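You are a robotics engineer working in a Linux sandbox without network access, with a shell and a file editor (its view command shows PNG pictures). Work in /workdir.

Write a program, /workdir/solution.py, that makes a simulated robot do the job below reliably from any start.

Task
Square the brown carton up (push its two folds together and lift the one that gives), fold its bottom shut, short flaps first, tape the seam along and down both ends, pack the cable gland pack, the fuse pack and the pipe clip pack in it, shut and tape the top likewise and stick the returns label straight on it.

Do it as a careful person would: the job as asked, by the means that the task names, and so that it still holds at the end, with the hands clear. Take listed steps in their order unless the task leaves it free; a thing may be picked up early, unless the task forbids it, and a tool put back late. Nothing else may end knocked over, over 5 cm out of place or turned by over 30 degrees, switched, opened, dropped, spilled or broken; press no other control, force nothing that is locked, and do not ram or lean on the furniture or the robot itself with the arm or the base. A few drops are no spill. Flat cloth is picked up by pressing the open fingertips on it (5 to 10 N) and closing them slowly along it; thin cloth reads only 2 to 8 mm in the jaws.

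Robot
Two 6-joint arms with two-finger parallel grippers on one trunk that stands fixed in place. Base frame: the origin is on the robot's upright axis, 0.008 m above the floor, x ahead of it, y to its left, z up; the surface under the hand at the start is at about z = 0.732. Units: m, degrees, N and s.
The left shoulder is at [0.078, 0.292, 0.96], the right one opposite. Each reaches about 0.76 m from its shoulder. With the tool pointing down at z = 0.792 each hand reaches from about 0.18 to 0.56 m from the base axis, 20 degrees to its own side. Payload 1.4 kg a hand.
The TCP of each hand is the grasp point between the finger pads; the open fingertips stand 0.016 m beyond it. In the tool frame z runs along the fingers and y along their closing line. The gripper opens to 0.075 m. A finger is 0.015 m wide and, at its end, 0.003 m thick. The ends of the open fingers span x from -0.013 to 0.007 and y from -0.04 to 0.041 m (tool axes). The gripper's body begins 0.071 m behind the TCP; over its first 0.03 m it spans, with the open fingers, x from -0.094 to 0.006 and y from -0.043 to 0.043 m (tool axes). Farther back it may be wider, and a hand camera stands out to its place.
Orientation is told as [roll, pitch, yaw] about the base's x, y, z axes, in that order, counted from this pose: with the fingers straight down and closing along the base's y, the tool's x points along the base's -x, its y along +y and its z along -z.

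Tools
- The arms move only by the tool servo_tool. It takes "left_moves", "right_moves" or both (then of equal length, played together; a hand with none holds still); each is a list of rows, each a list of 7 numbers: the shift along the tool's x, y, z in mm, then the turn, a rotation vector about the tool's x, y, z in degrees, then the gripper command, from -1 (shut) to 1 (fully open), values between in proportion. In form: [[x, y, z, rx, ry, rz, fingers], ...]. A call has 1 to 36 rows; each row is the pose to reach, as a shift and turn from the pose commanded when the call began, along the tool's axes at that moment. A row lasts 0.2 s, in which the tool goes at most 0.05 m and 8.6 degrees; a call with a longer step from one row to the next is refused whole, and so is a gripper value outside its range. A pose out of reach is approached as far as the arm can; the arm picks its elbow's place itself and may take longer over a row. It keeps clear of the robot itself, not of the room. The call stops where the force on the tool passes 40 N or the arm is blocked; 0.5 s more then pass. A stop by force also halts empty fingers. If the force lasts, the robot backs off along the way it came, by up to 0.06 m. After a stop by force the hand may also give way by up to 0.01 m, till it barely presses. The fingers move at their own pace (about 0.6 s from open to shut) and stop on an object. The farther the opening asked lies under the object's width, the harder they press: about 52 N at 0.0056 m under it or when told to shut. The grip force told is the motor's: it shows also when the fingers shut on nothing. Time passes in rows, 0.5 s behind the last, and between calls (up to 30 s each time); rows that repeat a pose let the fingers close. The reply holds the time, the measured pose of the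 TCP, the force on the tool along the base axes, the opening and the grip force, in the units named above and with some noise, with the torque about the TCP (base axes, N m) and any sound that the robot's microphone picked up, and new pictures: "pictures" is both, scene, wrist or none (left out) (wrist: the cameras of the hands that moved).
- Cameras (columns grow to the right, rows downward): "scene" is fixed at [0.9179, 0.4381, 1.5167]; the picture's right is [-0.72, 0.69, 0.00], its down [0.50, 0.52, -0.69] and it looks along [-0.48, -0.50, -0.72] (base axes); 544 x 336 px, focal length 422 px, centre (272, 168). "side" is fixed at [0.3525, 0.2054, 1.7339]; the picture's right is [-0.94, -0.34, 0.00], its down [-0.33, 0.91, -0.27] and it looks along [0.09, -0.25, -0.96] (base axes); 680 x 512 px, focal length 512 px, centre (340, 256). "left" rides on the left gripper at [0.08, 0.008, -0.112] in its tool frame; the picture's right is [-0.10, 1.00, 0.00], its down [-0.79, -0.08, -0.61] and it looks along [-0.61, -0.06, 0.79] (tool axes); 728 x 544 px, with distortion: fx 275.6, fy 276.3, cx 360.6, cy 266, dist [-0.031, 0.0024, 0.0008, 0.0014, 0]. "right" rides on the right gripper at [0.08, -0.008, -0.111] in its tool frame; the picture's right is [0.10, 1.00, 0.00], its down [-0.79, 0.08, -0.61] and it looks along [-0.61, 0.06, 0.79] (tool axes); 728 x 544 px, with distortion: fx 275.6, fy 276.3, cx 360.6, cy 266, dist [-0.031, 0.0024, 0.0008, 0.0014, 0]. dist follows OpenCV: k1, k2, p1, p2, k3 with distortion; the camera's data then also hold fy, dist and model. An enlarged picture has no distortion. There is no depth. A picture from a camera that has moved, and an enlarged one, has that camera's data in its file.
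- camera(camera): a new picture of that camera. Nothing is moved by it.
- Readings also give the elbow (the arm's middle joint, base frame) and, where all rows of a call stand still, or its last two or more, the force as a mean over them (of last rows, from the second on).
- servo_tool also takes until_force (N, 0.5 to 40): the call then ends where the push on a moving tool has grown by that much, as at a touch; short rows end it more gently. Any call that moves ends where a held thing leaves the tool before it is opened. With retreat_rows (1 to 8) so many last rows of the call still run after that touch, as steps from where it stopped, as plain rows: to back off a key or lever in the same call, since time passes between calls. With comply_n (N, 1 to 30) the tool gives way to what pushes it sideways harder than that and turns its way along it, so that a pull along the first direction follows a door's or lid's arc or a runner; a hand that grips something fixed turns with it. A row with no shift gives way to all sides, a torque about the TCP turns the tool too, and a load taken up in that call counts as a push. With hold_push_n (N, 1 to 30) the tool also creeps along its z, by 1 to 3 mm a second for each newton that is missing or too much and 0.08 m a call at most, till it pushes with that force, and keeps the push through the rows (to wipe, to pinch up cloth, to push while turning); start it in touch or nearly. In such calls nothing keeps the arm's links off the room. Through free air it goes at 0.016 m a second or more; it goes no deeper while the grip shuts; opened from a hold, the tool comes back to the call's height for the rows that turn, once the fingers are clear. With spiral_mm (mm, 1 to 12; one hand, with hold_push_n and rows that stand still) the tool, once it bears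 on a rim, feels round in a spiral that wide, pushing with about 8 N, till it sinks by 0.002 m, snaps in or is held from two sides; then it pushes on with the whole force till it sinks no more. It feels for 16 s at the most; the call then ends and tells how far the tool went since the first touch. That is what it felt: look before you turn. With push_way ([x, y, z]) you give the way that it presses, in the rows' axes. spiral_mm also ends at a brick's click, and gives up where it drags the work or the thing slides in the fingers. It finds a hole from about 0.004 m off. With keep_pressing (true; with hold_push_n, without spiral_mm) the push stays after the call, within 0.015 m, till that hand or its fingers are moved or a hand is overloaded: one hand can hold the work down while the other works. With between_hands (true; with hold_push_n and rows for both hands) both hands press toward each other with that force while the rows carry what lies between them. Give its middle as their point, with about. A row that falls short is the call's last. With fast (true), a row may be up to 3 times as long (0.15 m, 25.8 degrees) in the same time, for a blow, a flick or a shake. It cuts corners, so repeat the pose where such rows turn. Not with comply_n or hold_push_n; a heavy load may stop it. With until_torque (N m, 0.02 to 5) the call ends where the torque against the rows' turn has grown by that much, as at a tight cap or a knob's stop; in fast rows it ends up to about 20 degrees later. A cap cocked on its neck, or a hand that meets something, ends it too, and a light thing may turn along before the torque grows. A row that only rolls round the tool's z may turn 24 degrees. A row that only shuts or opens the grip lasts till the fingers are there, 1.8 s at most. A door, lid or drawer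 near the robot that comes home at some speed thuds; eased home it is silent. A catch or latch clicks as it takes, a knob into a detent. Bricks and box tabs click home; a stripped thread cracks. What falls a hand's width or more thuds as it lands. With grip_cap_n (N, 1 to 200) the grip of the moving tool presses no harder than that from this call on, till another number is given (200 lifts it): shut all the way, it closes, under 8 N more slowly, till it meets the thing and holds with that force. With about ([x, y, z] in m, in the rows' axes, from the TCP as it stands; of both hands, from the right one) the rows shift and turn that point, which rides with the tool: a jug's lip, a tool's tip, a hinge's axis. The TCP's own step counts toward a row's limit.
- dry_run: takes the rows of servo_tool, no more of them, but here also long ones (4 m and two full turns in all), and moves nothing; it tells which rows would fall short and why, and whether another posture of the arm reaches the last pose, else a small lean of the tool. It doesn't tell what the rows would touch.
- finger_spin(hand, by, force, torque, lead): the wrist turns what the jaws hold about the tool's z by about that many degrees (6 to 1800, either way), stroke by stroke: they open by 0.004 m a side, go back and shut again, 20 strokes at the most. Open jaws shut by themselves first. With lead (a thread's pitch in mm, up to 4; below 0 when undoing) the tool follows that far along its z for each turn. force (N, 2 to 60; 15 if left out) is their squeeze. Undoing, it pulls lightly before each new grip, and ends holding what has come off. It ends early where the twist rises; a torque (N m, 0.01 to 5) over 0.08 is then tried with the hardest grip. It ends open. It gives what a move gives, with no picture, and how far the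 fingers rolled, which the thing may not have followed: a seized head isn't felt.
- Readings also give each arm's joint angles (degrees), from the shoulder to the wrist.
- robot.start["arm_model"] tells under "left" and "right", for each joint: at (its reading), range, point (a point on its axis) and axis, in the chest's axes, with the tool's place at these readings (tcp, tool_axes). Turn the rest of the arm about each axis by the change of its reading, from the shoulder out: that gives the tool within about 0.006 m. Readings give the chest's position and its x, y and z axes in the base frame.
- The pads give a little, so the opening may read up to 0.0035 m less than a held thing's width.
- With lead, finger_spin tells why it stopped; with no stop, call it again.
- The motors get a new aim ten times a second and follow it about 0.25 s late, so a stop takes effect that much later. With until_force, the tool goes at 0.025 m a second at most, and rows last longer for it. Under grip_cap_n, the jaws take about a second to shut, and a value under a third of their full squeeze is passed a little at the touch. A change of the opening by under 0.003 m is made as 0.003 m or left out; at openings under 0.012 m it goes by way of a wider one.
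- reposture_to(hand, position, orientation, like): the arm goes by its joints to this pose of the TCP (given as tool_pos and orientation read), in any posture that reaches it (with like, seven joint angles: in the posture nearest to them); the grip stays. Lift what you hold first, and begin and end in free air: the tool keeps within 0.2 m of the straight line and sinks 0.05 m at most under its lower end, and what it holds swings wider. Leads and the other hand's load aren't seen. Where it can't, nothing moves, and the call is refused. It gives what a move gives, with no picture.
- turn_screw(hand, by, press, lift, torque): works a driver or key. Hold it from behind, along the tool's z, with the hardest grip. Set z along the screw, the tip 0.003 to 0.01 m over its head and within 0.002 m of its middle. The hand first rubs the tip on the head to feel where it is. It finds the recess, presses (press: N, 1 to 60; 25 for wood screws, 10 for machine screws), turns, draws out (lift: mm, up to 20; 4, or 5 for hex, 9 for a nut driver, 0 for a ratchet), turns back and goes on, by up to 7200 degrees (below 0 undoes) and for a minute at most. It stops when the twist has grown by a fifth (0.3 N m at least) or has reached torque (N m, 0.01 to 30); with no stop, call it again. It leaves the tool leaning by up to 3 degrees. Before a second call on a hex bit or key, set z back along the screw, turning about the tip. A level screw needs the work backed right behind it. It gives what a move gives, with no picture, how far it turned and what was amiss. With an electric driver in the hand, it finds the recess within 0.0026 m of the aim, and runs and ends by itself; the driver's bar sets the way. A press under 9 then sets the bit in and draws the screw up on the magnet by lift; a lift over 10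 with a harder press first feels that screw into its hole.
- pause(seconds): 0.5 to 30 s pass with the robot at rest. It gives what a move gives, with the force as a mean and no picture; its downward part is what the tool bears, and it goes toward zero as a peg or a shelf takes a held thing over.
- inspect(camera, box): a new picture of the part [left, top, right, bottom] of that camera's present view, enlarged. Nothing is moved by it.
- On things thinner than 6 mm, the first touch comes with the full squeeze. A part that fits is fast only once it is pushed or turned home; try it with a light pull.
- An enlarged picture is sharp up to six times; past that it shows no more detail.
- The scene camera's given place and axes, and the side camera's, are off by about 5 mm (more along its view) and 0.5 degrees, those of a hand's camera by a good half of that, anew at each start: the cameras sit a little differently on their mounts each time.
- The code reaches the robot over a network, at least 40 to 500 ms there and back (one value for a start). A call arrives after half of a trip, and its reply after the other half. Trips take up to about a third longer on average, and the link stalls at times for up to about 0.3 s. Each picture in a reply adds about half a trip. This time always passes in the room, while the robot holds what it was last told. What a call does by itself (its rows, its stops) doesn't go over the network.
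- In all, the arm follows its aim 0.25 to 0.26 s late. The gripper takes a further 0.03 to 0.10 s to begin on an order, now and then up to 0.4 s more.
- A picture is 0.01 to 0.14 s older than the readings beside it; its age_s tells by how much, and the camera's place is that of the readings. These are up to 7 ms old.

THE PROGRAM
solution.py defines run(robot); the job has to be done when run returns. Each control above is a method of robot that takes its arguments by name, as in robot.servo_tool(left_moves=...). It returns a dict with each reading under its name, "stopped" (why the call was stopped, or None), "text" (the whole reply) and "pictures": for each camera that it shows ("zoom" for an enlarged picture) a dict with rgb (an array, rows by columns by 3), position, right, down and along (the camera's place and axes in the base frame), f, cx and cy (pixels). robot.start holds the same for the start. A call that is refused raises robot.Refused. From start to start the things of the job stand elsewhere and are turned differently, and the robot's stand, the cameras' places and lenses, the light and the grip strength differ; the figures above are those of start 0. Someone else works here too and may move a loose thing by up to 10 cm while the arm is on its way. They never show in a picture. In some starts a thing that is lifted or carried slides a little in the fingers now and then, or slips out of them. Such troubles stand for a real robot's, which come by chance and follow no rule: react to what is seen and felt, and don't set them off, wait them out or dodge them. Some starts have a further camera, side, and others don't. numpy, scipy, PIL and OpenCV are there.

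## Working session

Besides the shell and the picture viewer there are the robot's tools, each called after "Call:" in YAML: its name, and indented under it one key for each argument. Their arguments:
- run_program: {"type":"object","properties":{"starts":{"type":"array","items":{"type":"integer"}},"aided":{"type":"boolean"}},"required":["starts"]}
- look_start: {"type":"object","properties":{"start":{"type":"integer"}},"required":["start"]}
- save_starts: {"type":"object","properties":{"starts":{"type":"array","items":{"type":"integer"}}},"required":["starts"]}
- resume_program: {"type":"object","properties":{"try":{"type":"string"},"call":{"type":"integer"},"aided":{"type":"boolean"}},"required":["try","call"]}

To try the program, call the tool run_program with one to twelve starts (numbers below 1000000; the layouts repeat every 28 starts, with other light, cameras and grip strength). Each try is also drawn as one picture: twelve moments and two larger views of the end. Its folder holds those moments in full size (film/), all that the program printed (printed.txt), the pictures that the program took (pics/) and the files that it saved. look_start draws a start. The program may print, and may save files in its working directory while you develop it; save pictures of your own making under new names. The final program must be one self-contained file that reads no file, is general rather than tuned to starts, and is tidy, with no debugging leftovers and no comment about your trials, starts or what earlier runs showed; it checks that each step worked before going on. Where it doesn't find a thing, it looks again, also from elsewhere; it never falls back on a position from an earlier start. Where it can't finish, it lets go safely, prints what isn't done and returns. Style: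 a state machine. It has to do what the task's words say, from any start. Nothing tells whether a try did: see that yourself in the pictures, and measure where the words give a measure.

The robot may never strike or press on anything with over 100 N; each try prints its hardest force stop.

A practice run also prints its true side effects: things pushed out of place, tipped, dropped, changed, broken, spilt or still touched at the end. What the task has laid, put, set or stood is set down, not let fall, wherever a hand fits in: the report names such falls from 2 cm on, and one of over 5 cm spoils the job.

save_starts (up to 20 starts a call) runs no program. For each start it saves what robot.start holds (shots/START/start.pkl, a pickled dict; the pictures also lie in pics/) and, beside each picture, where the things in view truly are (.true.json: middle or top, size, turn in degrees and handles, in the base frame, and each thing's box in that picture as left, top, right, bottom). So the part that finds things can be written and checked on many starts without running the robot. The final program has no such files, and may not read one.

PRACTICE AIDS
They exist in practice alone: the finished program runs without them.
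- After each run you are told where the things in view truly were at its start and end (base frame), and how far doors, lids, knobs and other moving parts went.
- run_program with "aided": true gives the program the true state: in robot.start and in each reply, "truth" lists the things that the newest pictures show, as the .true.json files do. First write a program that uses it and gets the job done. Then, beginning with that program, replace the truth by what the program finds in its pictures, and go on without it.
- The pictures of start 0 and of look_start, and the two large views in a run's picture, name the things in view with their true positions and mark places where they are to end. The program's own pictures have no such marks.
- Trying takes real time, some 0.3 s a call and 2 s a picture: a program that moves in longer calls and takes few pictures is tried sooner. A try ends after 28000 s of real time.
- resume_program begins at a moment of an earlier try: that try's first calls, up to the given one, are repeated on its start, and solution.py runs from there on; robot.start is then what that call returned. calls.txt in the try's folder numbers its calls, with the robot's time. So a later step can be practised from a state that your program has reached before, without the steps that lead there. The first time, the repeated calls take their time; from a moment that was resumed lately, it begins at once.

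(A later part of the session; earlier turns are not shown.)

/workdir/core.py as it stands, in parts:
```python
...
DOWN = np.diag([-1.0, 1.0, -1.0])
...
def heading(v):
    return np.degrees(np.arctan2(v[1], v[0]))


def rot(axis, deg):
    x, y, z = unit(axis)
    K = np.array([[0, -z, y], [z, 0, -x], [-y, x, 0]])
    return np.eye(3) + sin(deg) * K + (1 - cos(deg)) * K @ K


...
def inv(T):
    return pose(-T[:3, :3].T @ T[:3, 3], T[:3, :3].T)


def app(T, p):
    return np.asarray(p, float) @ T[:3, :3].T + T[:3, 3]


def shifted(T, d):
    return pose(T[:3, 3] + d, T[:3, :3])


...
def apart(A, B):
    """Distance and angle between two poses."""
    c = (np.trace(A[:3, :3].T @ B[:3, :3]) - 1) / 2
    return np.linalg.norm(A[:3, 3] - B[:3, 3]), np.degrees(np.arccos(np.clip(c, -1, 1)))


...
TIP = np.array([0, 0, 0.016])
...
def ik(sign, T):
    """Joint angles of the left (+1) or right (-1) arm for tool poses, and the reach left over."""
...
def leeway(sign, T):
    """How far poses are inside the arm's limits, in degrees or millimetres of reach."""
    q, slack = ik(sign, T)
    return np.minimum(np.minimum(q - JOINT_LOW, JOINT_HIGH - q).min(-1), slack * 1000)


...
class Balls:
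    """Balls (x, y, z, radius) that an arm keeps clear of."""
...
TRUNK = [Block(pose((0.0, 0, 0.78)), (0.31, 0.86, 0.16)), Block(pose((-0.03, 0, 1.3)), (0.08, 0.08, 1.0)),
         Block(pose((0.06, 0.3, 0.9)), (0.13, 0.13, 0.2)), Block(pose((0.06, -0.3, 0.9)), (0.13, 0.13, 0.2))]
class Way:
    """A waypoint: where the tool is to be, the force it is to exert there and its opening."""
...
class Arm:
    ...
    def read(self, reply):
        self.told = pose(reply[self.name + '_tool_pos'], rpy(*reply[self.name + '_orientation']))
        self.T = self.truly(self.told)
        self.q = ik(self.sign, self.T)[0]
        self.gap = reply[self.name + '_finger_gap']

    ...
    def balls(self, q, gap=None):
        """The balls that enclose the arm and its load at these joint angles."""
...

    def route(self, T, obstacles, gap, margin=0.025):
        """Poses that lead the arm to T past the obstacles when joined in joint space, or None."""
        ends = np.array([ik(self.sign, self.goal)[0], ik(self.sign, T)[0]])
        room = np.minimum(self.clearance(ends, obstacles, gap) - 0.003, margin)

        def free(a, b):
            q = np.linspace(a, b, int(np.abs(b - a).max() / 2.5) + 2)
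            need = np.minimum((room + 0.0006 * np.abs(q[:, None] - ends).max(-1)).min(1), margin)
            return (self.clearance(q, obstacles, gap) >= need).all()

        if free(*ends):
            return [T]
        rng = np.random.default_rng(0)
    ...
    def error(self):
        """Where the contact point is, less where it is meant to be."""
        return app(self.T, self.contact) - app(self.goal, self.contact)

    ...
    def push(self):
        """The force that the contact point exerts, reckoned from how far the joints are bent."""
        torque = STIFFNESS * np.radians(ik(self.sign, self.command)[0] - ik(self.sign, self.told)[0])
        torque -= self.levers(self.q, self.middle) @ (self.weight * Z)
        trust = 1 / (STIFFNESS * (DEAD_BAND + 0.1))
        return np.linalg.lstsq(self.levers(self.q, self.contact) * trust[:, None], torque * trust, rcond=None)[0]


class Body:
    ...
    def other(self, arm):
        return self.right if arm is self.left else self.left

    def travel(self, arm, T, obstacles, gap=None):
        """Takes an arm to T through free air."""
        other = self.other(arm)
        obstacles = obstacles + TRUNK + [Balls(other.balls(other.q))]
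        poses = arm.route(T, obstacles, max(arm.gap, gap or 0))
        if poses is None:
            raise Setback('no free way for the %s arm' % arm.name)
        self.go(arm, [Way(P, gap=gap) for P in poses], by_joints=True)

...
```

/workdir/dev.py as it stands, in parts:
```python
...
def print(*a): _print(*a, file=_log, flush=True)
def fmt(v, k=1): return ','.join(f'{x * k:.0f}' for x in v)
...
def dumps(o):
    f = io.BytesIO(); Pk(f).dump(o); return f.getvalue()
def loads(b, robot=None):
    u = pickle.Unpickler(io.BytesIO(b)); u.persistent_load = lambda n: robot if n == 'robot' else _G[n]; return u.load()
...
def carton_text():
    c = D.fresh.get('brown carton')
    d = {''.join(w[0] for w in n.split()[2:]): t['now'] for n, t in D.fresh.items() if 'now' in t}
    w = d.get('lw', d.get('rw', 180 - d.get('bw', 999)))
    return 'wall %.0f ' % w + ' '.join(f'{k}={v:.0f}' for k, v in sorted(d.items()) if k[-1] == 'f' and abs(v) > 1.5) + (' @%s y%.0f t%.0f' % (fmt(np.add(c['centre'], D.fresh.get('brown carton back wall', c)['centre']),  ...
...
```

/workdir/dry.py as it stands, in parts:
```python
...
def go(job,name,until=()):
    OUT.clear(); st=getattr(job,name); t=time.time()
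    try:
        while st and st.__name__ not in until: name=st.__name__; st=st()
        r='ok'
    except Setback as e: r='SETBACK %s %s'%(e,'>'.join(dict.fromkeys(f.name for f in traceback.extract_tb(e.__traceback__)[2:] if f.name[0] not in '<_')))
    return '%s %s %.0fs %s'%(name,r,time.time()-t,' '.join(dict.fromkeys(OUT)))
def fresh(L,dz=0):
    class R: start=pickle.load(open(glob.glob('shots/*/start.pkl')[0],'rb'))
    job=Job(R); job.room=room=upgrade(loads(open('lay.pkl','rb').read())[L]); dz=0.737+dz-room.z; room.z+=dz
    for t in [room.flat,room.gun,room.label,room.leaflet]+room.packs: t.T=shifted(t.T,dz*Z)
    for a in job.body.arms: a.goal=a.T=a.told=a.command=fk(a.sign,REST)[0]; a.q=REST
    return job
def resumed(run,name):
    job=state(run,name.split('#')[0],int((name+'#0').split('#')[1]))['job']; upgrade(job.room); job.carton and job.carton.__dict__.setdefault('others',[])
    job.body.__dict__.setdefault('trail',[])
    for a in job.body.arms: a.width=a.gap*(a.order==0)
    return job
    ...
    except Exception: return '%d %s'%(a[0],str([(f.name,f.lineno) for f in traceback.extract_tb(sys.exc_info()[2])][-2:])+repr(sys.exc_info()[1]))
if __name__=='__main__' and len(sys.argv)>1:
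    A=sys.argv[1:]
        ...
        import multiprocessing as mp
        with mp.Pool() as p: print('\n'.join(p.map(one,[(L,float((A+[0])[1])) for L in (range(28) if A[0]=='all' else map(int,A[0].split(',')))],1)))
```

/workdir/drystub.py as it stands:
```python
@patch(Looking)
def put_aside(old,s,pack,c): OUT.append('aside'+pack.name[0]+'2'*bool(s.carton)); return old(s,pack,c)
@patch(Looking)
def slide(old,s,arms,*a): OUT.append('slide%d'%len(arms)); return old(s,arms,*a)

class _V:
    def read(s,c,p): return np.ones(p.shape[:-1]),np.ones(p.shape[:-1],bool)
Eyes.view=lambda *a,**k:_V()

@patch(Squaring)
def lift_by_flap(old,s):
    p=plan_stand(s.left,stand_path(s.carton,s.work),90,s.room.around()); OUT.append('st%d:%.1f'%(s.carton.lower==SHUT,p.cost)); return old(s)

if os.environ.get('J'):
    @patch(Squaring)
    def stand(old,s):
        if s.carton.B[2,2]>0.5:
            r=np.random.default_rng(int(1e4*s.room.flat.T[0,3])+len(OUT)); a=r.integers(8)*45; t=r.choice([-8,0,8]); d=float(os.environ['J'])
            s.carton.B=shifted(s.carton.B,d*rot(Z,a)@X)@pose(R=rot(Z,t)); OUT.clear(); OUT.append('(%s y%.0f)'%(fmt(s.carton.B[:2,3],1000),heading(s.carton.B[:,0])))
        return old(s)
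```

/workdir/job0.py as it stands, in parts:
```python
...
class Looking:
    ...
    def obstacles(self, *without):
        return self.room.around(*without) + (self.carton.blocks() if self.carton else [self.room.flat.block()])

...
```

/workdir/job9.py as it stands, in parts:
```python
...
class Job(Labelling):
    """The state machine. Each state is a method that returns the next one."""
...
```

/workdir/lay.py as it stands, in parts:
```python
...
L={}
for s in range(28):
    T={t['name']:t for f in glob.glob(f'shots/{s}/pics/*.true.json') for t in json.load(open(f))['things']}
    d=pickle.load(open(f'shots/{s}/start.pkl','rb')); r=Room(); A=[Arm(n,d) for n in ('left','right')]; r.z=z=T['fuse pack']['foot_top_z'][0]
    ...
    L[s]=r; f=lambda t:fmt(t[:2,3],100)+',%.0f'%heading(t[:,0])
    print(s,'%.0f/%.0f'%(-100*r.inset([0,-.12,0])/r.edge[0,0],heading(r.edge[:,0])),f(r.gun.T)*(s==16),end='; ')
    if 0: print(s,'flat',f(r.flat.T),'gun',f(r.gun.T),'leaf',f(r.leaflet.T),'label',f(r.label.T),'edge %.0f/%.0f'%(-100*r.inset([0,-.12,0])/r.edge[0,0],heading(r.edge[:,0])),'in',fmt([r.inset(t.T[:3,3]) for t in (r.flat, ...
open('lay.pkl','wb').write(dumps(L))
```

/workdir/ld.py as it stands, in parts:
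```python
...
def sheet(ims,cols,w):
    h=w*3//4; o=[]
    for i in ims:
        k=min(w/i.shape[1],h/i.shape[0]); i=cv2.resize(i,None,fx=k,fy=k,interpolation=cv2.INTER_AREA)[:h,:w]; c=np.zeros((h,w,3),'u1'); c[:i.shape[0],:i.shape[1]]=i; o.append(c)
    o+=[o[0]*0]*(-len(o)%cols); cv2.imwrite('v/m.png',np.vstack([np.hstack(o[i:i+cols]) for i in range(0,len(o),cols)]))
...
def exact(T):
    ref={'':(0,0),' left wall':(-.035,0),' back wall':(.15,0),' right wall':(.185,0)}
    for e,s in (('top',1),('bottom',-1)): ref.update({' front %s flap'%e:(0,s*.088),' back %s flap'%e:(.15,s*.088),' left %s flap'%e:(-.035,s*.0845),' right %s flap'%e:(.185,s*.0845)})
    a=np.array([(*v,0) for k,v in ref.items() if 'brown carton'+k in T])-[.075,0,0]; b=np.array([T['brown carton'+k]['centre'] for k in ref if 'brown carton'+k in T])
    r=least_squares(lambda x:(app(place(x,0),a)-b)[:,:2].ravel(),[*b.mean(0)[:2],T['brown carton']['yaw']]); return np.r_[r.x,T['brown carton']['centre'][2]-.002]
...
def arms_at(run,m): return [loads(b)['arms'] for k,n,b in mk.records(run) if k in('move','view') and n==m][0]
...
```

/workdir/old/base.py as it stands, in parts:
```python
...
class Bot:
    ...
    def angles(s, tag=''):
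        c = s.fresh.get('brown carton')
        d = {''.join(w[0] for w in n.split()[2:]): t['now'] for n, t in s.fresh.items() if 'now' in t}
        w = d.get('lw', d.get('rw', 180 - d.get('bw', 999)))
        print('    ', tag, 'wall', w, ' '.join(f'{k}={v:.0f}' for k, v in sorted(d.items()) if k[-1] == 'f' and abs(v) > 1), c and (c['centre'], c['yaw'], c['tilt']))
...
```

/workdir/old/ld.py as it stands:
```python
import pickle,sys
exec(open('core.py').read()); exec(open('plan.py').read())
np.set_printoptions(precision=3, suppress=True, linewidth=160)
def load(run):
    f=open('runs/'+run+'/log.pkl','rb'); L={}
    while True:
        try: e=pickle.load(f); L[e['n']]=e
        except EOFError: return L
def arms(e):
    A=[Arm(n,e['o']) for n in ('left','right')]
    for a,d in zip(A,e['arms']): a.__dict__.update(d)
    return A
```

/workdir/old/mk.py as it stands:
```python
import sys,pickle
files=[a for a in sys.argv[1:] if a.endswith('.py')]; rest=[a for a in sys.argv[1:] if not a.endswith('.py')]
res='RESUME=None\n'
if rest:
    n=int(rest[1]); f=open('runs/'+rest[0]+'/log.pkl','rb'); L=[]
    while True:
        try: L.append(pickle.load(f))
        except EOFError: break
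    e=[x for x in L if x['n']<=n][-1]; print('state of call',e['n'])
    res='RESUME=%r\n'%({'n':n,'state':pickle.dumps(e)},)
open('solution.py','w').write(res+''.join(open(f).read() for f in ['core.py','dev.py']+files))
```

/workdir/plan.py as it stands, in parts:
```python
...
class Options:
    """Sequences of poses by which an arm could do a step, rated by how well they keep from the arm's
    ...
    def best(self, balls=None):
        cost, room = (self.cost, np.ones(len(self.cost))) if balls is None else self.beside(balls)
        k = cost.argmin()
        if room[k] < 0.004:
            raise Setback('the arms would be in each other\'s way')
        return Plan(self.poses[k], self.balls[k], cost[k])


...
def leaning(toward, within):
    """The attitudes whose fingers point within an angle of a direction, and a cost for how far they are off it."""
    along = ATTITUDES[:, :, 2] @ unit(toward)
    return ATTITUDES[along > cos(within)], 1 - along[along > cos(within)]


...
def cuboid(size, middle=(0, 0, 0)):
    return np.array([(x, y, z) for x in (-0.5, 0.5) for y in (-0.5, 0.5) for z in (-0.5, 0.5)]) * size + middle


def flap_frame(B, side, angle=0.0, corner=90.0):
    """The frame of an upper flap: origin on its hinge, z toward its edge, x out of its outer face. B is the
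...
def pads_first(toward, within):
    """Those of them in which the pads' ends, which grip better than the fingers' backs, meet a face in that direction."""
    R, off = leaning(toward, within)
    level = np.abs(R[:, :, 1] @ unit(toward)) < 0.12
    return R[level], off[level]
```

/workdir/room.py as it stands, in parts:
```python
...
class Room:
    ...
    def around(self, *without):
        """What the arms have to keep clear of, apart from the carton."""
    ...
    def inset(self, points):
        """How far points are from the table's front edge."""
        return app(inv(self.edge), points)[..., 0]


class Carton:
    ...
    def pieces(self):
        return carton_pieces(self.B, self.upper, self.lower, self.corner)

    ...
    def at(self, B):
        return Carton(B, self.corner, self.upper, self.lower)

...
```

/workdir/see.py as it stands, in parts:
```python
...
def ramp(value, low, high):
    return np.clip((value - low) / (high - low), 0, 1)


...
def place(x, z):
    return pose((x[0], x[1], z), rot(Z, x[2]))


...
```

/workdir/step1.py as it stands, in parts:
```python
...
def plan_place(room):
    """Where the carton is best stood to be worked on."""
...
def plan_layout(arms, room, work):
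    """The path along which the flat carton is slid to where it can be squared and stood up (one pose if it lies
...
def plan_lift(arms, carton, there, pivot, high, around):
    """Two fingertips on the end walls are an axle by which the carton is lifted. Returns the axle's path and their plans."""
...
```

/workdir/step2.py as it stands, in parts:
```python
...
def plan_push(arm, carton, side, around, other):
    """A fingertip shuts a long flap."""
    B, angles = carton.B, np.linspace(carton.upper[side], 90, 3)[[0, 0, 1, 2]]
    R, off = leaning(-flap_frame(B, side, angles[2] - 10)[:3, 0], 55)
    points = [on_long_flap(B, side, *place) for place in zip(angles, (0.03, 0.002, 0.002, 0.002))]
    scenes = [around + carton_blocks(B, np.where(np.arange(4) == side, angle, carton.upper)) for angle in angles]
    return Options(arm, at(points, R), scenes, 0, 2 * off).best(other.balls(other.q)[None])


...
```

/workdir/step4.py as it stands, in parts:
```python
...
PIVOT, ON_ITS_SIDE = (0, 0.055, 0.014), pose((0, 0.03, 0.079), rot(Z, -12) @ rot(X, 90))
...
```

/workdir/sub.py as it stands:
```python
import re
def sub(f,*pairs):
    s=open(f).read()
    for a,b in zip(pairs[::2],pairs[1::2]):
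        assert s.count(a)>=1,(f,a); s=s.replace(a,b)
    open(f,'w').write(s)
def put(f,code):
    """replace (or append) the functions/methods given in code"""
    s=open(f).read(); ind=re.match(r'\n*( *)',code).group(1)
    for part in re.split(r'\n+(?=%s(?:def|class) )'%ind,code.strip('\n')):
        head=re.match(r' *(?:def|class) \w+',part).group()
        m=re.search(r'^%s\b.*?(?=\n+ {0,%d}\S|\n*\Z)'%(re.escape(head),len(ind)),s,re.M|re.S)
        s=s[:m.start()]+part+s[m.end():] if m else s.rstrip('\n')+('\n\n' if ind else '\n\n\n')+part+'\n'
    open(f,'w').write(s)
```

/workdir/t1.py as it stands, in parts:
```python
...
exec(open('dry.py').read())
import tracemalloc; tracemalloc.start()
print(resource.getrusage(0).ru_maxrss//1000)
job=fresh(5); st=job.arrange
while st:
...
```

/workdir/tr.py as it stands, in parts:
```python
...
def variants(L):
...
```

```bash
cd /workdir && cp lay.pkl lay_old.pkl && python3 - <<'E'
from sub import *
sub('lay.py', "L={}\nfor s in range(28):", "import tr\nL=loads(open('lay.pkl','rb').read())\nfor s in [v[1] for k in range(28) for v in tr.variants(k) if v[1] not in L]:", "f(r.gun.T)*(s==16),end='; ')\n    if 0:", "end='; ')\n    if 1:")
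sub('dry.py', "(range(28) if A[0]=='all'", "(sorted(loads(open('lay.pkl','rb').read())) if A[0]=='all'")
E
python3 lay.py; cat > t2.py <<'E'
exec(open('ld.py').read())
L=loads(open('lay.pkl','rb').read())
for s in L:
    if s>27:
        D=L[s].flat.T@inv(L[s%28].flat.T); a=heading(D[:,0]); b=L[s%28]
        c=np.linalg.solve(np.eye(2)-D[:2,:2],D[:2,3]) if abs(a)>5 else D[:2,3]
        print(s,round(a),fmt(c,1000),'check',[fmt(apart(D@getattr(b,k).T,getattr(L[s],k).T)*np.array([1000,1])) for k in ('gun','leaflet','label')],'edge',round(heading((D@b.edge)[:,0])-heading(L[s].edge[:,0])),round(1000*L[s].inset((D@b.edge)[:3,3])),'centroid',fmt(np.mean([t.T[:2,3] for t in [L[s].flat,L[s].gun,L[s].label]+L[s].packs],0),1000))
E
python3 t2.py
```

```text
85 10/-2; 85 flat 39,-28,-111 gun 28,-61,-33 leaf 63,-35,-132 label 68,-0,-121 edge 10/-2 in 30,19,53,58
31 46/-26; 31 flat 54,-31,-118 gun 54,-62,6 leaf 77,-29,-93 label 64,7,-93 edge 46/-26 in 15,29,35,7
90 4/-1; 90 flat 26,-19,-139 gun 24,-50,-8 leaf 53,-41,-131 label 62,-7,-108 edge 4/-1 in 22,21,49,58
290 38/4; 290 flat 60,-23,-86 gun 69,-60,7 leaf 87,-31,-93 label 72,6,-72 edge 38/4 in 21,27,47,35
321 12/0; 321 flat 35,-26,-106 gun 21,-58,-40 leaf 56,-44,-120 label 66,-10,-123 edge 12/0 in 23,9,45,55
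294 7/-1; 294 flat 29,-18,-127 gun 14,-52,-54 leaf 51,-28,-142 label 70,4,-143 edge 7/-1 in 22,8,44,63
323 6/1; Traceback (most recent call last):
  File "/workdir/lay.py", line 22, in <module>
    if 1: print(s,'flat',f(r.flat.T),'gun',f(r.gun.T),'leaf',f(r.leaflet.T),'label',f(r.label.T),'edge %.0f/%.0f'%(-100*r.inset([0,-.12,0])/r.edge[0,0],heading(r.edge[:,0])),'in',fmt([r.inset(t.T[:3,3]) for t in (r.flat,r.gun,r.leaflet,r.label)],100))
                                           ~^^^^^^^^^
  File "/workdir/lay.py", line 20, in <lambda>
    L[s]=r; f=lambda t:fmt(t[:2,3],100)+',%.0f'%heading(t[:,0])
                           ~^^^^^^
TypeError: 'NoneType' object is not subscriptable
```

```bash
cd /workdir && cat > lay2.py <<'E'
exec(open('ld.py').read()); import tr,copy as cp
L=loads(open('lay_old.pkl','rb').read())
def moved(b,D):
    r=loads(dumps(b)); r.edge=D@r.edge
    for t in [r.flat,r.gun,r.label,r.leaflet]+r.packs: t.T=D@t.T
    return r
for s in [v[1] for k in range(28) for v in tr.variants(k) if v[1]>27]:
    b=L[s%28]; D=place(exact(tr.tr(s)),b.z)@inv(b.flat.T); a=heading(D[:,0]); L[s]=r=moved(b,D)
    P=np.array([t.T[:2,3] for t in [r.flat,r.gun,r.label]+r.packs])
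    print(s,round(a),fmt(np.linalg.solve(np.eye(2)-D[:2,:2],D[:2,3]) if abs(a)>5 else D[:2,3],1000),'mean',fmt(P.mean(0),100),'edge %.0f/%.0f'%(-100*r.inset([0,0,0]),heading(r.edge[:,0])),'gun',fmt(r.gun.T[:2,3],100),round(heading(r.gun.T[:,0])))
print(' '.join('%d:%s e%.0f/%.0f'%(s,fmt(np.mean([t.T[:2,3] for t in [r.flat,r.gun,r.label]+r.packs],0),100),-100*r.inset([0,0,0]),heading(r.edge[:,0])) for s,r in L.items() if s<28))
open('lay.pkl','wb').write(dumps(L))
E
python3 lay2.py; ./da 85,31,90,290,321,294,323,304,55,27
```

```text
85 -45 331,-38 mean 52,-16 edge 25/-46 gun 28,-61 -35
31 0 50,-2 mean 52,-13 edge 32/-2 gun 54,-62 7
90 -45 300,131 mean 44,-8 edge 12/-43 gun 24,-50 -10
290 0 154,-37 mean 61,-6 edge 38/5 gun 69,-60 6
321 -45 255,-58 mean 46,-15 edge 24/-36 gun 21,-58 -40
294 -45 497,-15 mean 45,-8 edge 18/-47 gun 15,-53 -18
323 -45 350,36 mean 41,-5 edge 14/-38 gun 13,-52 -8
304 0 -66,-89 mean 46,-13 edge 24/-13 gun 44,-62 -21
55 0 -49,10 mean 58,-13 edge 37/-13 gun 48,-63 -7
0:47,4 e27/-7 1:55,1 e32/-1 2:43,-2 e26/-7 3:47,-13 e27/-2 4:51,0 e29/-9 5:53,3 e29/0 6:54,8 e30/2 7:45,-1 e25/4 8:45,-6 e21/-28 9:50,17 e28/13 10:46,-2 e23/5 11:50,10 e26/-7 12:45,12 e24/3 13:47,3 e24/9 14:51,-9 e32/-2 15:45,2 e24/7 16:51,-4 e29/0 17:52,13 e28/-3 18:50,0 e28/-11 19:47,2 e27/-1 20:42,18 e23/13 21:49,15 e24/0 22:44,9 e24/7 23:46,18 e25/2 24:53,-4 e28/-13 25:53,-11 e26/-10 26:46,-4 e23/-11 27:63,-14 e42/-13
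85 arrange the left arm cannot reach put_aside>fetch>plan_aside>rate_holds 1s asidec;31 arrange the left arm has no room slide>plan_slide 2s slide2;90 st0:2.8 st1:2.1;290 st0:1.1 st1:0.8;321 st0:2.1 st1:1.3 asidep2;294 arrange the left arm cannot reach put_aside>fetch>plan_aside>rate_holds 1s asidec;323 turn the right arm has no room lift_by_walls>plan_lift 6s st0:3.7;304 st0:1.7 st1:1.8;55 st0:1.6 st1:1.1 asidef2 slide1;27 turn the right arm has no room lift_by_walls>plan_lift 3s st0:1.9;
```

```bash
cd /workdir && cat > top.py <<'E'
import sys; A=sys.argv[1:]; sys.argv=sys.argv[:1]
exec(open('dry.py').read())
def top(job,name):
    r=job.room; im=np.full((330,440,3),255,'u1'); px=lambda p:np.int32(np.stack([220-300*np.array(p)[...,1],320-300*np.array(p)[...,0]],-1))
    def poly(p,c,fill=False):
        h=cv2.convexHull(px(p).reshape(-1,2)); cv2.fillConvexPoly(im,h,c) if fill else cv2.polylines(im,[h],True,c)
    poly(app(r.edge,cuboid((.7,3,0),(.35,0,0))),(225,225,225),True)
    for t,c in zip([r.flat,r.gun,r.label,r.leaflet]+r.packs,[(110,150,190),(200,100,0),(60,60,60),(170,170,170),(0,200,220),(0,0,220),(0,160,0)]): poly(app(t.T,cuboid(t.size,t.middle)),c,True)
    poly(app(r.label.T,r.label.pieces[0]),(0,0,0))
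    for s in (1,-1): cv2.circle(im,px([.078,s*.292]),4,(0,0,0),-1); cv2.circle(im,px([.078,s*.292]),180,(200,200,255))
    W=plan_place(r); poly(app(W,cuboid((.228,.158,0))),(255,0,255))
    with suppress(Setback): poly(app(plan_layout(job.body.arms,r,W)[0][-1],cuboid((.37,.25,0))),(0,100,0))
    cv2.putText(im,name,(5,20),0,.7,(0,0,0),2); return im
if __name__=='__main__': sheet([top(fresh(int(a)),a) for a in A],3,440)
E
python3 top.py 85 294 323 90 31 27
```

```text
(no output)
```

View /workdir/v/m.png

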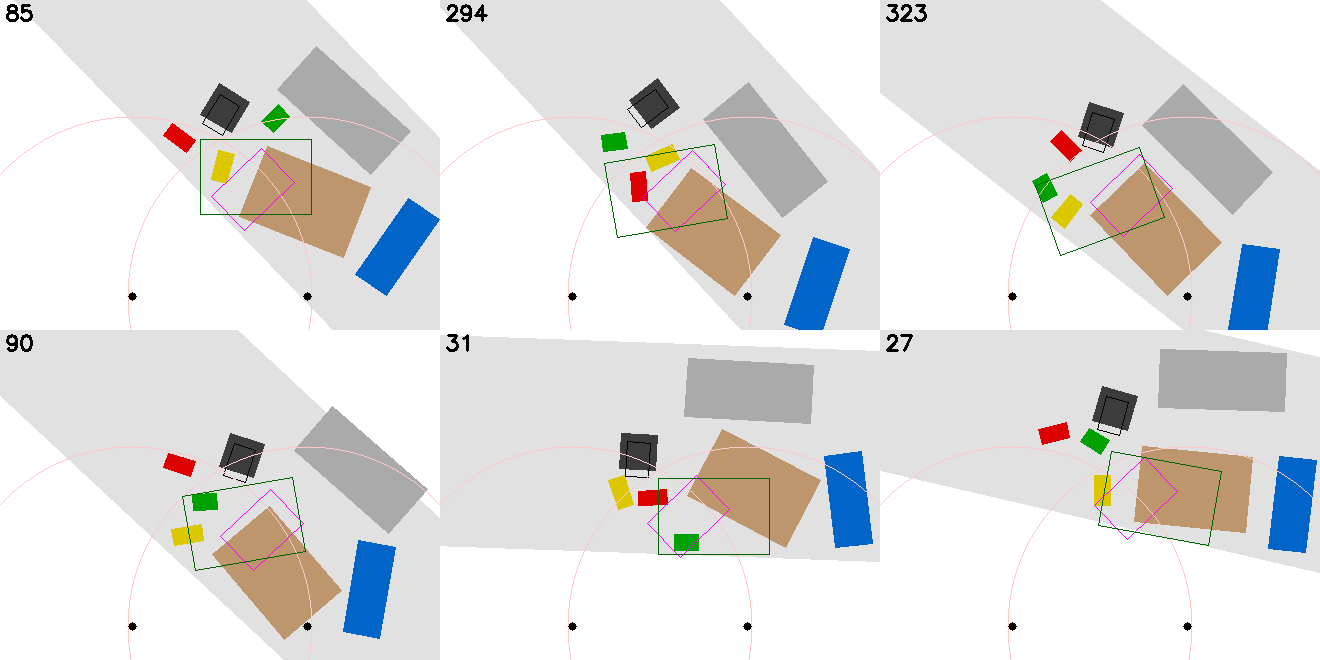

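```bash
cd /workdir
python3 - <<'E'
from sub import *
sub('step2.py', "    R, off = leaning(-flap_frame(B, side, angles[2] - 10)[:3, 0], 55)\n    points", "    R, off = leaning(-flap_frame(B, side, angles[2] - 10)[:3, 0], 55)\n    off += ramp(np.abs(R[:, :, 1] @ flap_frame(B, side, 18)[:3, 0]), 0.1, 0.2) * (angles[0] < 20)\n    points")
E
cat > t1.py <<'E'
import sys; sys.argv=sys.argv[:1]
exec(open('dry.py').read())
job=resumed('094_start64','turn'); B=job.carton.B
path,plans=plan_lift(job.body.arms,job.carton,job.work@ON_ITS_SIDE,PIVOT,job.room.z+.185,job.room.around())
for a,p in zip(job.body.arms,plans): print((B[:3,:3].T@p.poses[1,:3,:3]).T.round(2).tolist(),p.cost,leeway(a.sign,p.poses))
def plan_push(arm,carton,*a,old=plan_push):
    p=old(arm,carton,*a); print((carton.B[:3,:3].T@p.poses[1,:3,:3]).T.round(2).tolist(),p.cost,leeway(arm.sign,p.poses)); return p
for r in ('094_start60','094_start64','094_start58'): print(go(resumed(r,'fold_long_flaps'),'fold_long_flaps',('take_gun',)))
a=arms_at('094_start60',215)[1]; print((resumed('094_start60','fold_long_flaps').carton.B[:3,:3].T@a.T[:3,:3]).T.round(2).tolist())
E
python3 t1.py; python3 mk.py 094_start64 turn
```

```text
[[-0.33, -0.3, 0.9], [0.09, -0.95, -0.28], [0.94, -0.01, 0.34]] 0.7587141348860696 [21.618 27.073 31.955 27.528 23.282 17.774]
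[[-0.85, 0.36, -0.38], [-0.02, -0.75, -0.66], [-0.52, -0.56, 0.64]] 2.0433446286374433 [13.77  21.571  8.614  9.967 19.807 11.201]
[[-0.04, -0.65, -0.76], [-1.0, -0.04, 0.09], [-0.09, 0.76, -0.64]] 0.0878296392139973 [44.461 48.03  51.709 48.374]
[[-0.82, -0.18, -0.54], [0.17, 0.82, -0.54], [0.54, -0.54, -0.64]] 0.6253793625275705 [34.115 41.971 45.942 46.478]
fold_long_flaps ok 1s 
[[-0.03, -0.65, -0.76], [-0.99, -0.05, 0.09], [-0.1, 0.76, -0.64]] 0.08863614805048642 [45.875 49.429 53.044 49.569]
[[-0.82, -0.19, -0.54], [0.17, 0.82, -0.54], [0.55, -0.53, -0.64]] 0.6404826587289527 [32.266 40.327 46.01  46.54 ]
fold_long_flaps ok 1s 
[[-0.04, -0.65, -0.76], [-1.0, -0.04, 0.09], [-0.09, 0.76, -0.64]] 0.08636649279268352 [46.73  50.194 53.598 49.837]
[[-0.82, -0.18, -0.54], [0.18, 0.82, -0.54], [0.54, -0.54, -0.64]] 0.6350703809492676 [31.633 39.646 46.008 46.547]
fold_long_flaps ok 1s 
[[-0.04, -0.64, -0.76], [-1.0, -0.04, 0.08], [-0.08, 0.76, -0.64]]
resume 094_start64 375
```

```bash
cd /workdir && cat > x1.py <<'E'
def probe(self):
    body, (left, right), F = self.body, self.body.arms, self.room.flat.T
    around = self.room.around()
    R, off = pads_first(-Z, 45)
    T = Options(left, at(app(F, [-0.14, 0, 0.01]), R), [around], 0, off).best().poses[0]
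    body.travel(left, shifted(T, 0.03 * Z), self.obstacles(), 0); body.go(left, [T, Way(T, -25 * Z)], speed=0.05)
    for name, p in (('wall', [0.1, 0, 0.011]), ('flap', [0.1, -0.09, 0.011])):
        P = app(F, p); az = heading(P - [0.078, -0.292, 0])
        for pitch, roll in ((0, 0), (25, 0), (50, 0), (-20, 0), (20, 20), (20, 45)):
            for spin in (0, 90):
                R = rot(Z, az) @ rot(Y, -pitch) @ rot(X, -roll) @ DOWN
                if spin: 
                    if pitch != -20: continue
                    R = rot(Z, az) @ rot(X, -40) @ rot(Z, 90) @ DOWN
                T = at(P, R)[0]; d = F[:3, 0]
                if leeway(-1, T) < 3: print('!skip', name, pitch, roll); continue
                body.travel(right, shifted(T, 0.03 * Z), self.obstacles(), 0)
                out = []
                for f, up in ((0, 0.02), (8, 0)):
                    body.go(right, [shifted(T, up * Z), Way(shifted(T, up * Z), -f * Z)], speed=0.05)
                    r = []
                    for s in (1, -1):
                        body.go(right, Way(shifted(T, up * Z + s * 0.045 * d), -f * Z), speed=0.05); r.append((right.push(), app(right.T, TIP)))
                    out.append('Ft %.1f Fz %.1f,%.1f moved %.0f' % ((r[0][0] - r[1][0]) @ d / 2, r[0][0][2], r[1][0][2], 1000 * (r[0][1] - r[1][1]) @ d))
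                print('!MU', name, 'down in tool', fmt(-R[2], 100), ' | '.join(out), carton_text())
                G = shifted(right.goal, right.error()); body.go(right, [Way(G, -4 * Z), G, shifted(G, 0.03 * Z)], speed=0.08)
Job.probe = probe
E
python3 mk.py 094_start64 square as=probe x1.py
```

```text
resume 094_start64 66
```

Call:
resume_program:
  try: "094_start64"
  call: 66
  aided: true

```text
start 64: the program ran to its end; ended at 225 s after 31 calls; force stops 0; side effects: pk carton left is still touched; picture: runs/099_start64/film.png
truly, at the start (base frame, m): brown carton middle [0.355, 0.005, 0.741], turned -73.0 degrees; cable gland pack middle [0.27, 0.205, 0.759], turned -87.0 degrees; brown carton inside top [0.313, -0.009, 0.818], turned -73.0 degrees; fuse pack middle [0.366, 0.348, 0.749], turned 54.0 degrees; pipe clip pack middle [0.441, 0.25, 0.758], turned -70.0 degrees; returns label middle [0.556, 0.269, 0.814], turned -81.0 degrees; brown carton left bottom flap middle [0.264, 0.013, 0.748], turned to 0.0 degrees (shut 90.0, open 0.0); brown carton front bottom flap middle [0.27, -0.022, 0.741], turned to 0.0 degrees (shut 90.0, open 0.0); brown carton left wall middle [0.345, 0.038, 0.748], turned to 2.0 degrees (shut 90.0, open 0.0); brown carton back bottom flap middle [0.315, -0.165, 0.75], turned to 0.0 degrees (shut 90.0, open 0.0); brown carton left top flap middle [0.426, 0.064, 0.748], turned to 0.0 degrees (shut 90.0, open 0.0); brown carton front top flap middle [0.44, 0.031, 0.741], turned to 0.0 degrees (shut 90.0, open 0.0); brown carton back wall middle [0.4, -0.138, 0.75], turned to 178.0 degrees (shut 90.0, open 0.0); brown carton right wall middle [0.41, -0.172, 0.744], turned to 2.0 degrees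 (shut 90.0, open 0.0); brown carton back top flap middle [0.485, -0.112, 0.75], turned to 0.0 degrees (shut 90.0, open 0.0); label feeder middle [0.582, 0.273, 0.777], turned -81.0 degrees
truly, at the end (base frame, m): brown carton middle [0.423, 0.054, 0.741], turned -71.0 degrees; cable gland pack middle [0.27, 0.205, 0.759], turned -87.0 degrees; brown carton inside top [0.381, 0.039, 0.818], turned -71.0 degrees; fuse pack middle [0.366, 0.348, 0.749], turned 54.0 degrees; pipe clip pack middle [0.441, 0.25, 0.758], turned -70.0 degrees; returns label middle [0.556, 0.269, 0.814], turned -81.0 degrees; brown carton left wall middle [0.412, 0.087, 0.748], turned to 2.0 degrees (shut 90.0, open 0.0); brown carton back bottom flap middle [0.388, -0.117, 0.75], turned to 0.5 degrees (shut 90.0, open 0.0); brown carton left bottom flap middle [0.332, 0.059, 0.748], turned to 0.0 degrees (shut 90.0, open 0.0); brown carton left top flap middle [0.492, 0.114, 0.748], turned to 0.0 degrees (shut 90.0, open 0.0); brown carton back wall middle [0.472, -0.088, 0.75], turned to 178.0 degrees (shut 90.0, open 0.0); brown carton front bottom flap middle [0.339, 0.025, 0.741], turned to 0.0 degrees (shut 90.0, open 0.0); brown carton front top flap middle [0.507, 0.082, 0.741], turned to 0.0 degrees (shut 90.0, open 0.0); brown carton back top flap middle [0.556, -0.059, 0.75], turned to 0.0 degrees (shut 90.0, open 0.0); label feeder middle [0.582, 0.273, 0.777], turned -81.0 degrees; blue tape gun middle [0.647, -0.453, 0.768], turned 6.0 degrees
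truly, parts that move: brown carton left bottom flap turns from 90 (shut) to 0 (open) degrees: 0 at the start, 0 to 0 on the way, 0 at the end; brown carton front bottom flap turns from 90 (shut) to 0 (open) degrees: 0 at the start, 0 to 0 on the way, 0 at the end; brown carton left wall turns from 90 (shut) to 0 (open) degrees: 2 at the start, 2 to 2.1 on the way, 2 at the end; brown carton back bottom flap turns from 90 (shut) to 0 (open) degrees: 0 at the start, 0 to 0.5 on the way, 0.5 at the end; brown carton left top flap turns from 90 (shut) to 0 (open) degrees: 0 at the start, 0 to 0 on the way, 0 at the end; brown carton front top flap turns from 90 (shut) to 0 (open) degrees: 0 at the start, 0 to 0 on the way, 0 at the end; brown carton back wall turns from 90 (shut) to 0 (open) degrees: 178 at the start, 178 to 178 on the way, 178 at the end; brown carton right wall turns from 90 (shut) to 0 (open) degrees: 2 at the start, 2 to 2 on the way, 2 at the end
```

```bash
cd /workdir && grep '^!' runs/095*/log.txt | cut -c1-170 | sed 's/down in tool//; s/wall 2 //'
```

```text
grep: runs/095*/log.txt: No such file or directory
```

```bash
cd /workdir && ls runs | tail -3; grep '^!' runs/099*/log.txt | cut -c1-170 | sed 's/down in tool//; s/wall 2 //'; tail -5 runs/099*/log.txt | cut -c1-200
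```

```text
094_start62
094_start64
099_start64
!MU wall  -0,-0,100 Ft 0.3 Fz -0.8,-0.6 moved 88 | Ft 5.5 Fz -6.5,-7.3 moved 18  @448,-16,746 y-71 t0
!MU wall  42,-0,91 Ft 0.1 Fz -0.4,-0.1 moved 87 | Ft 5.8 Fz -8.4,-7.9 moved 11  @448,-16,746 y-71 t0
!MU wall  77,-0,64 Ft 0.1 Fz -0.2,-0.7 moved 88 | Ft 0.1 Fz -9.5,-9.4 moved 89  @448,-16,746 y-71 t0
!skip wall -20 0
!SHORT 93 right row 22 (row 22: the arm would meet the other arm; short by 0.003 m and 5.0 degrees)
!SETBACK 94 an arm has met something ['probe:2428', 'travel:446', 'go:434', 'move:384', 'play:2363', 'play:427']
!SHORT 95 left  row 1 (row 1: the arm would meet the other arm; short by 0.034 m and 5.0 degrees)
!SHORT 93 right row 22 (row 22: the arm would meet the other arm; short by 0.003 m and 5.0 degrees)
!SETBACK 94 an arm has met something ['probe:2428', 'travel:446', 'go:434', 'move:384', 'play:2363', 'play:427']
probe: an arm has met something
!SHORT 95 left  row 1 (row 1: the arm would meet the other arm; short by 0.034 m and 5.0 degrees)
= end 97 116s wall 2  @448,-17,746 y-71 t0
```

```bash
cd /workdir && python3 - <<'E'
from sub import *
sub('core.py', """    def route(self, T, obstacles, gap, margin=0.025):
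        \"\"\"Poses that lead the arm to T past the obstacles when joined in joint space, or None.\"\"\"
        ends = np.array([ik(self.sign, self.goal)[0], ik(self.sign, T)[0]])
        room = np.minimum(self.clearance(ends, obstacles, gap) - 0.003, margin)
""", """    def route(self, T, obstacles, other, gap, margin=0.025):
        \"\"\"Poses that lead the arm to T past the obstacles and the other arm when joined in joint space, or None.
        The robot itself judges its arms as they are commanded.\"\"\"
        obstacles, judged = obstacles + [Balls(other.balls(other.q))], TRUNK + [Balls(other.balls(ik(other.sign, other.command)[0]))]

        def clearance(q):
            return np.minimum(self.clearance(q, obstacles, gap), self.clearance(q - self.offset, judged, gap))

        ends = np.array([ik(self.sign, self.goal)[0], ik(self.sign, T)[0]])
        room = np.minimum(clearance(ends) - 0.003, margin)
""", "return (self.clearance(q, obstacles, gap) >= need).all()", "return (clearance(q) >= need).all()",
"""        other = self.other(arm)
        obstacles = obstacles + TRUNK + [Balls(other.balls(other.q))]
        poses = arm.route(T, obstacles, max(arm.gap, gap or 0))
""", """        poses = arm.route(T, obstacles, self.other(arm), max(arm.gap, gap or 0))
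""")
E
cat > x1.py <<'E'
def probe(self):
    body, (left, right), F = self.body, self.body.arms, self.room.flat.T
    P = app(F, [0.03, 0, 0.011]); d = F[:3, 0]; last = None
    for pitch, roll in [(30,0),(35,0),(40,0),(45,0),(25,15),(25,30),(25,50),(38,30),(0,10),(0,20),(0,30),(0,45),(0,60),(-25,50),(-25,25),(-15,0),(-30,0),(-45,0)]:
        R0 = rot(X, -roll) @ rot(Y, -pitch) @ DOWN
        R = np.array([rot(Z, a) @ M for M in (R0, rot(X, 2 * roll) @ R0) for a in range(0, 360, 10)])
        try: T = Options(right, at(P, R), [self.room.around()], 0).best().poses[0]
        except Setback: print('!skip', pitch, roll); continue
        body.travel(right, shifted(T, 0.02 * Z), self.obstacles(), 0)
        body.go(right, [T, Way(T, -8 * Z)], speed=0.05); r = []
        for s in (1, -1):
            body.go(right, Way(shifted(T, s * 0.02 * d), -8 * Z), speed=0.05); r.append((right.push(), app(right.T, TIP)))
        print('!MU', pitch, roll, fmt(-right.T[2, :3], 100), 'Ft %.1f mv %.0f z%.0f' % ((r[0][0] - r[1][0]) @ d / 2, 1000 * (r[0][1] - r[1][1]) @ d, 1000 * right.error()[2]))
        G = shifted(right.goal, right.error()); body.go(right, [Way(G, -4 * Z), G, shifted(G, 0.03 * Z)], speed=0.08)
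Job.probe = probe
E
python3 mk.py 094_start64 square as=probe x1.py; cat > last <<'E'
#!/bin/sh
ls -d runs/* | tail -1 | cut -d/ -f2 | sed 's/start//'
E
chmod +x last
```

```text
resume 094_start64 66
```

Call:
resume_program:
  try: "094_start64"
  call: 66

```text
start 64: the program ran to its end; ended at 199 s after 25 calls; force stops 0; side effects: none; picture: runs/100_start64/film.png
truly, at the start (base frame, m): brown carton middle [0.355, 0.005, 0.741], turned -73.0 degrees; cable gland pack middle [0.27, 0.205, 0.759], turned -87.0 degrees; brown carton inside top [0.313, -0.009, 0.818], turned -73.0 degrees; fuse pack middle [0.366, 0.348, 0.749], turned 54.0 degrees; pipe clip pack middle [0.441, 0.25, 0.758], turned -70.0 degrees; returns label middle [0.556, 0.269, 0.814], turned -81.0 degrees; brown carton left bottom flap middle [0.264, 0.013, 0.748], turned to 0.0 degrees (shut 90.0, open 0.0); brown carton front bottom flap middle [0.27, -0.022, 0.741], turned to 0.0 degrees (shut 90.0, open 0.0); brown carton left wall middle [0.345, 0.038, 0.748], turned to 2.0 degrees (shut 90.0, open 0.0); brown carton back bottom flap middle [0.315, -0.165, 0.75], turned to 0.0 degrees (shut 90.0, open 0.0); brown carton left top flap middle [0.426, 0.064, 0.748], turned to 0.0 degrees (shut 90.0, open 0.0); brown carton front top flap middle [0.44, 0.031, 0.741], turned to 0.0 degrees (shut 90.0, open 0.0); brown carton back wall middle [0.4, -0.138, 0.75], turned to 178.0 degrees (shut 90.0, open 0.0); brown carton right wall middle [0.41, -0.172, 0.744], turned to 2.0 degrees (shut 90.0, open 0.0); brown carton back top flap middle [0.485, -0.112, 0.75], turned to 0.0 degrees (shut 90.0, open 0.0); label feeder middle [0.582, 0.273, 0.777],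 turned -81.0 degrees
truly, at the end (base frame, m): brown carton middle [0.426, 0.052, 0.741], turned -70.0 degrees; cable gland pack middle [0.27, 0.205, 0.759], turned -87.0 degrees; brown carton inside top [0.384, 0.037, 0.818], turned -70.0 degrees; fuse pack middle [0.366, 0.348, 0.749], turned 54.0 degrees; pipe clip pack middle [0.441, 0.25, 0.758], turned -70.0 degrees; returns label middle [0.556, 0.269, 0.814], turned -81.0 degrees; brown carton back bottom flap middle [0.394, -0.119, 0.75], turned to 0.0 degrees (shut 90.0, open 0.0); brown carton left wall middle [0.414, 0.085, 0.748], turned to 2.0 degrees (shut 90.0, open 0.0); brown carton left bottom flap middle [0.334, 0.056, 0.748], turned to 0.0 degrees (shut 90.0, open 0.0); label feeder middle [0.582, 0.273, 0.777], turned -81.0 degrees; brown carton left top flap middle [0.494, 0.114, 0.748], turned to 0.0 degrees (shut 90.0, open 0.0); brown carton back wall middle [0.477, -0.089, 0.75], turned to 178.0 degrees (shut 90.0, open 0.0); brown carton front bottom flap middle [0.342, 0.022, 0.741], turned to 0.0 degrees (shut 90.0, open 0.0); brown carton front top flap middle [0.509, 0.083, 0.741], turned to 0.0 degrees (shut 90.0, open 0.0)
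truly, parts that move: brown carton left bottom flap turns from 90 (shut) to 0 (open) degrees: 0 at the start, 0 to 0 on the way, 0 at the end; brown carton front bottom flap turns from 90 (shut) to 0 (open) degrees: 0 at the start, 0 to 0 on the way, 0 at the end; brown carton left wall turns from 90 (shut) to 0 (open) degrees: 2 at the start, 2 to 2 on the way, 2 at the end; brown carton back bottom flap turns from 90 (shut) to 0 (open) degrees: 0 at the start, 0 to 0 on the way, 0 at the end; brown carton left top flap turns from 90 (shut) to 0 (open) degrees: 0 at the start, 0 to 0 on the way, 0 at the end; brown carton front top flap turns from 90 (shut) to 0 (open) degrees: 0 at the start, 0 to 0 on the way, 0 at the end; brown carton back wall turns from 90 (shut) to 0 (open) degrees: 178 at the start, 178 to 178 on the way, 178 at the end; brown carton right wall turns from 90 (shut) to 0 (open) degrees: 2 at the start, 2 to 2 on the way, 2 at the end
```

```bash
cd /workdir && grep '^!' $(ls -d runs/* | tail -1)/log.txt | cut -c1-120 | sed 's/!MU//' | tr '\n' '|'
```

```text
 30 0 46,3,89 Ft 3.2 mv 6 z2| 35 0 57,6,82 Ft 2.3 mv 6 z2|!SHORT 80 right row 4 (row 4: the arm would meet the other arm; short by 0.005 m and 0.0 degrees)|!SETBACK 81 an arm has met something ['probe:2427', 'go:440', 'move:390', 'play:2367', 'play:433']|!CRASH Traceback (most recent call last):|
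```

```bash
cd /workdir && tail -12 $(ls -d runs/* | tail -1)/log.txt | cut -c1-160 | tail -8; sed -i 's/; last = None/; self.rest(left, self.obstacles(), -20)/; s/\[(30,0),(35,0),/[/' x1.py; python3 mk.py 094_start64 square as=probe x1.py
```

```text
    try: job.run(getattr(job, state))
         ~~~~~~~^^^^^^^^^^^^^^^^^^^^^
  File "solution.py", line 2271, in run
    state = getattr(self, next(stage[0] for stage in STAGES if name in stage))
                          ~~~~^^^^^^^^^^^^^^^^^^^^^^^^^^^^^^^^^^^^^^^^^^^^^^^
StopIteration

= end 91 25s wall -819 
resume 094_start64 66
```

Call:
resume_program:
  try: "094_start64"
  call: 66

```text
start 64: the program ran to its end; ended at 314 s after 76 calls; force stops 0; side effects: none; picture: runs/101_start64/film.png
truly, at the start (base frame, m): brown carton middle [0.355, 0.005, 0.741], turned -73.0 degrees; cable gland pack middle [0.27, 0.205, 0.759], turned -87.0 degrees; brown carton inside top [0.313, -0.009, 0.818], turned -73.0 degrees; fuse pack middle [0.366, 0.348, 0.749], turned 54.0 degrees; pipe clip pack middle [0.441, 0.25, 0.758], turned -70.0 degrees; returns label middle [0.556, 0.269, 0.814], turned -81.0 degrees; brown carton left bottom flap middle [0.264, 0.013, 0.748], turned to 0.0 degrees (shut 90.0, open 0.0); brown carton front bottom flap middle [0.27, -0.022, 0.741], turned to 0.0 degrees (shut 90.0, open 0.0); brown carton left wall middle [0.345, 0.038, 0.748], turned to 2.0 degrees (shut 90.0, open 0.0); brown carton back bottom flap middle [0.315, -0.165, 0.75], turned to 0.0 degrees (shut 90.0, open 0.0); brown carton left top flap middle [0.426, 0.064, 0.748], turned to 0.0 degrees (shut 90.0, open 0.0); brown carton front top flap middle [0.44, 0.031, 0.741],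 turned to 0.0 degrees (shut 90.0, open 0.0); brown carton back wall middle [0.4, -0.138, 0.75], turned to 178.0 degrees (shut 90.0, open 0.0); brown carton right wall middle [0.41, -0.172, 0.744], turned to 2.0 degrees (shut 90.0, open 0.0); brown carton back top flap middle [0.485, -0.112, 0.75], turned to 0.0 degrees (shut 90.0, open 0.0); label feeder middle [0.582, 0.273, 0.777], turned -81.0 degrees
truly, at the end (base frame, m): brown carton middle [0.439, 0.086, 0.741], turned -73.0 degrees; cable gland pack middle [0.269, 0.208, 0.759], turned -86.0 degrees; brown carton inside top [0.396, 0.073, 0.818], turned -73.0 degrees; fuse pack middle [0.366, 0.348, 0.749], turned 54.0 degrees; pipe clip pack middle [0.44, 0.257, 0.758], turned -72.0 degrees; returns label middle [0.556, 0.269, 0.814], turned -81.0 degrees; brown carton back wall middle [0.482, -0.058, 0.75], turned to 178.0 degrees (shut 90.0, open 0.0); brown carton back bottom flap middle [0.396, -0.083, 0.75], turned to 0.0 degrees (shut 90.0, open 0.0); brown carton back top flap middle [0.567, -0.033, 0.75], turned to 0.0 degrees (shut 90.0, open 0.0); brown carton front bottom flap middle [0.354, 0.06, 0.741], turned to -0.0 degrees (shut 90.0, open 0.0); brown carton left wall middle [0.429, 0.119, 0.748], turned to 2.0 degrees (shut 90.0, open 0.0); brown carton left bottom flap middle [0.347, 0.095, 0.747], turned to 0.4 degrees (shut 90.0, open 0.0); brown carton front top flap middle [0.524, 0.111, 0.741], turned to 0.0 degrees (shut 90.0, open 0.0); brown carton left top flap middle [0.51, 0.144, 0.748], turned to 0.0 degrees (shut 90.0, open 0.0); leaflet middle [0.784, -0.006, 0.872], turned -71.0 degrees; label feeder middle [0.582, 0.273, 0.777], turned -81.0 degrees
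truly, parts that move: brown carton left bottom flap turns from 90 (shut) to 0 (open) degrees: 0 at the start, 0 to 0.4 on the way, 0.4 at the end; brown carton front bottom flap turns from 90 (shut) to 0 (open) degrees: 0 at the start, 0 to 0 on the way, -0 at the end; brown carton left wall turns from 90 (shut) to 0 (open) degrees: 2 at the start, 2 to 2 on the way, 2 at the end; brown carton back bottom flap turns from 90 (shut) to 0 (open) degrees: 0 at the start, 0 to 0 on the way, 0 at the end; brown carton left top flap turns from 90 (shut) to 0 (open) degrees: 0 at the start, 0 to 0 on the way, 0 at the end; brown carton front top flap turns from 90 (shut) to 0 (open) degrees: 0 at the start, 0 to 0 on the way, 0 at the end; brown carton back wall turns from 90 (shut) to 0 (open) degrees: 178 at the start, 178 to 178 on the way, 178 at the end; brown carton right wall turns from 90 (shut) to 0 (open) degrees: 2 at the start, 2 to 2 on the way, 2 at the end
```

```bash
cd /workdir && grep '^!' $(ls -d runs/* | tail -1)/log.txt | cut -c1-120 | sed 's/!MU//' | tr '\n' '|'
```

```text
 40 0 65,6,76 Ft 2.4 mv 6 z3| 45 0 72,-0,70 Ft -0.0 mv 40 z3| 25 15 37,31,87 Ft 2.3 mv 6 z1| 25 30 37,-48,79 Ft 4.5 mv 14 z1| 25 50 29,-77,57 Ft 4.0 mv 20 z2| 38 30 55,-50,67 Ft 1.1 mv 34 z3| 0 10 5,-13,99 Ft 3.2 mv 8 z-1| 0 20 2,-31,95 Ft 4.1 mv 9 z-1| 0 30 -5,50,86 Ft 3.0 mv 6 z-1| 0 45 -0,-71,70 Ft 4.2 mv 20 z-1| 0 60 -3,87,49 Ft 3.1 mv 9 z1| -25 50 -23,78,59 Ft 2.5 mv 18 z2| -25 25 -42,41,81 Ft 4.1 mv 6 z1| -15 0 -22,2,97 Ft 4.4 mv 7 z-1| -30 0 -52,-3,85 Ft 4.2 mv 7 z2|!skip -45 0|
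```

```bash
cd /workdir && sed -i 's/\[0.03, 0, 0.011\]/[0.03, -0.09, 0.011]/; s/for pitch, roll in .*/for pitch, roll in [(0,0),(25,0),(38,0),(48,0),(0,30),(0,55),(-15,0),(-25,0),(-33,0),(-40,0),(-40,30),(-50,40)]:/' x1.py; python3 mk.py 094_start64 square as=probe x1.py
```

```text
resume 094_start64 66
```

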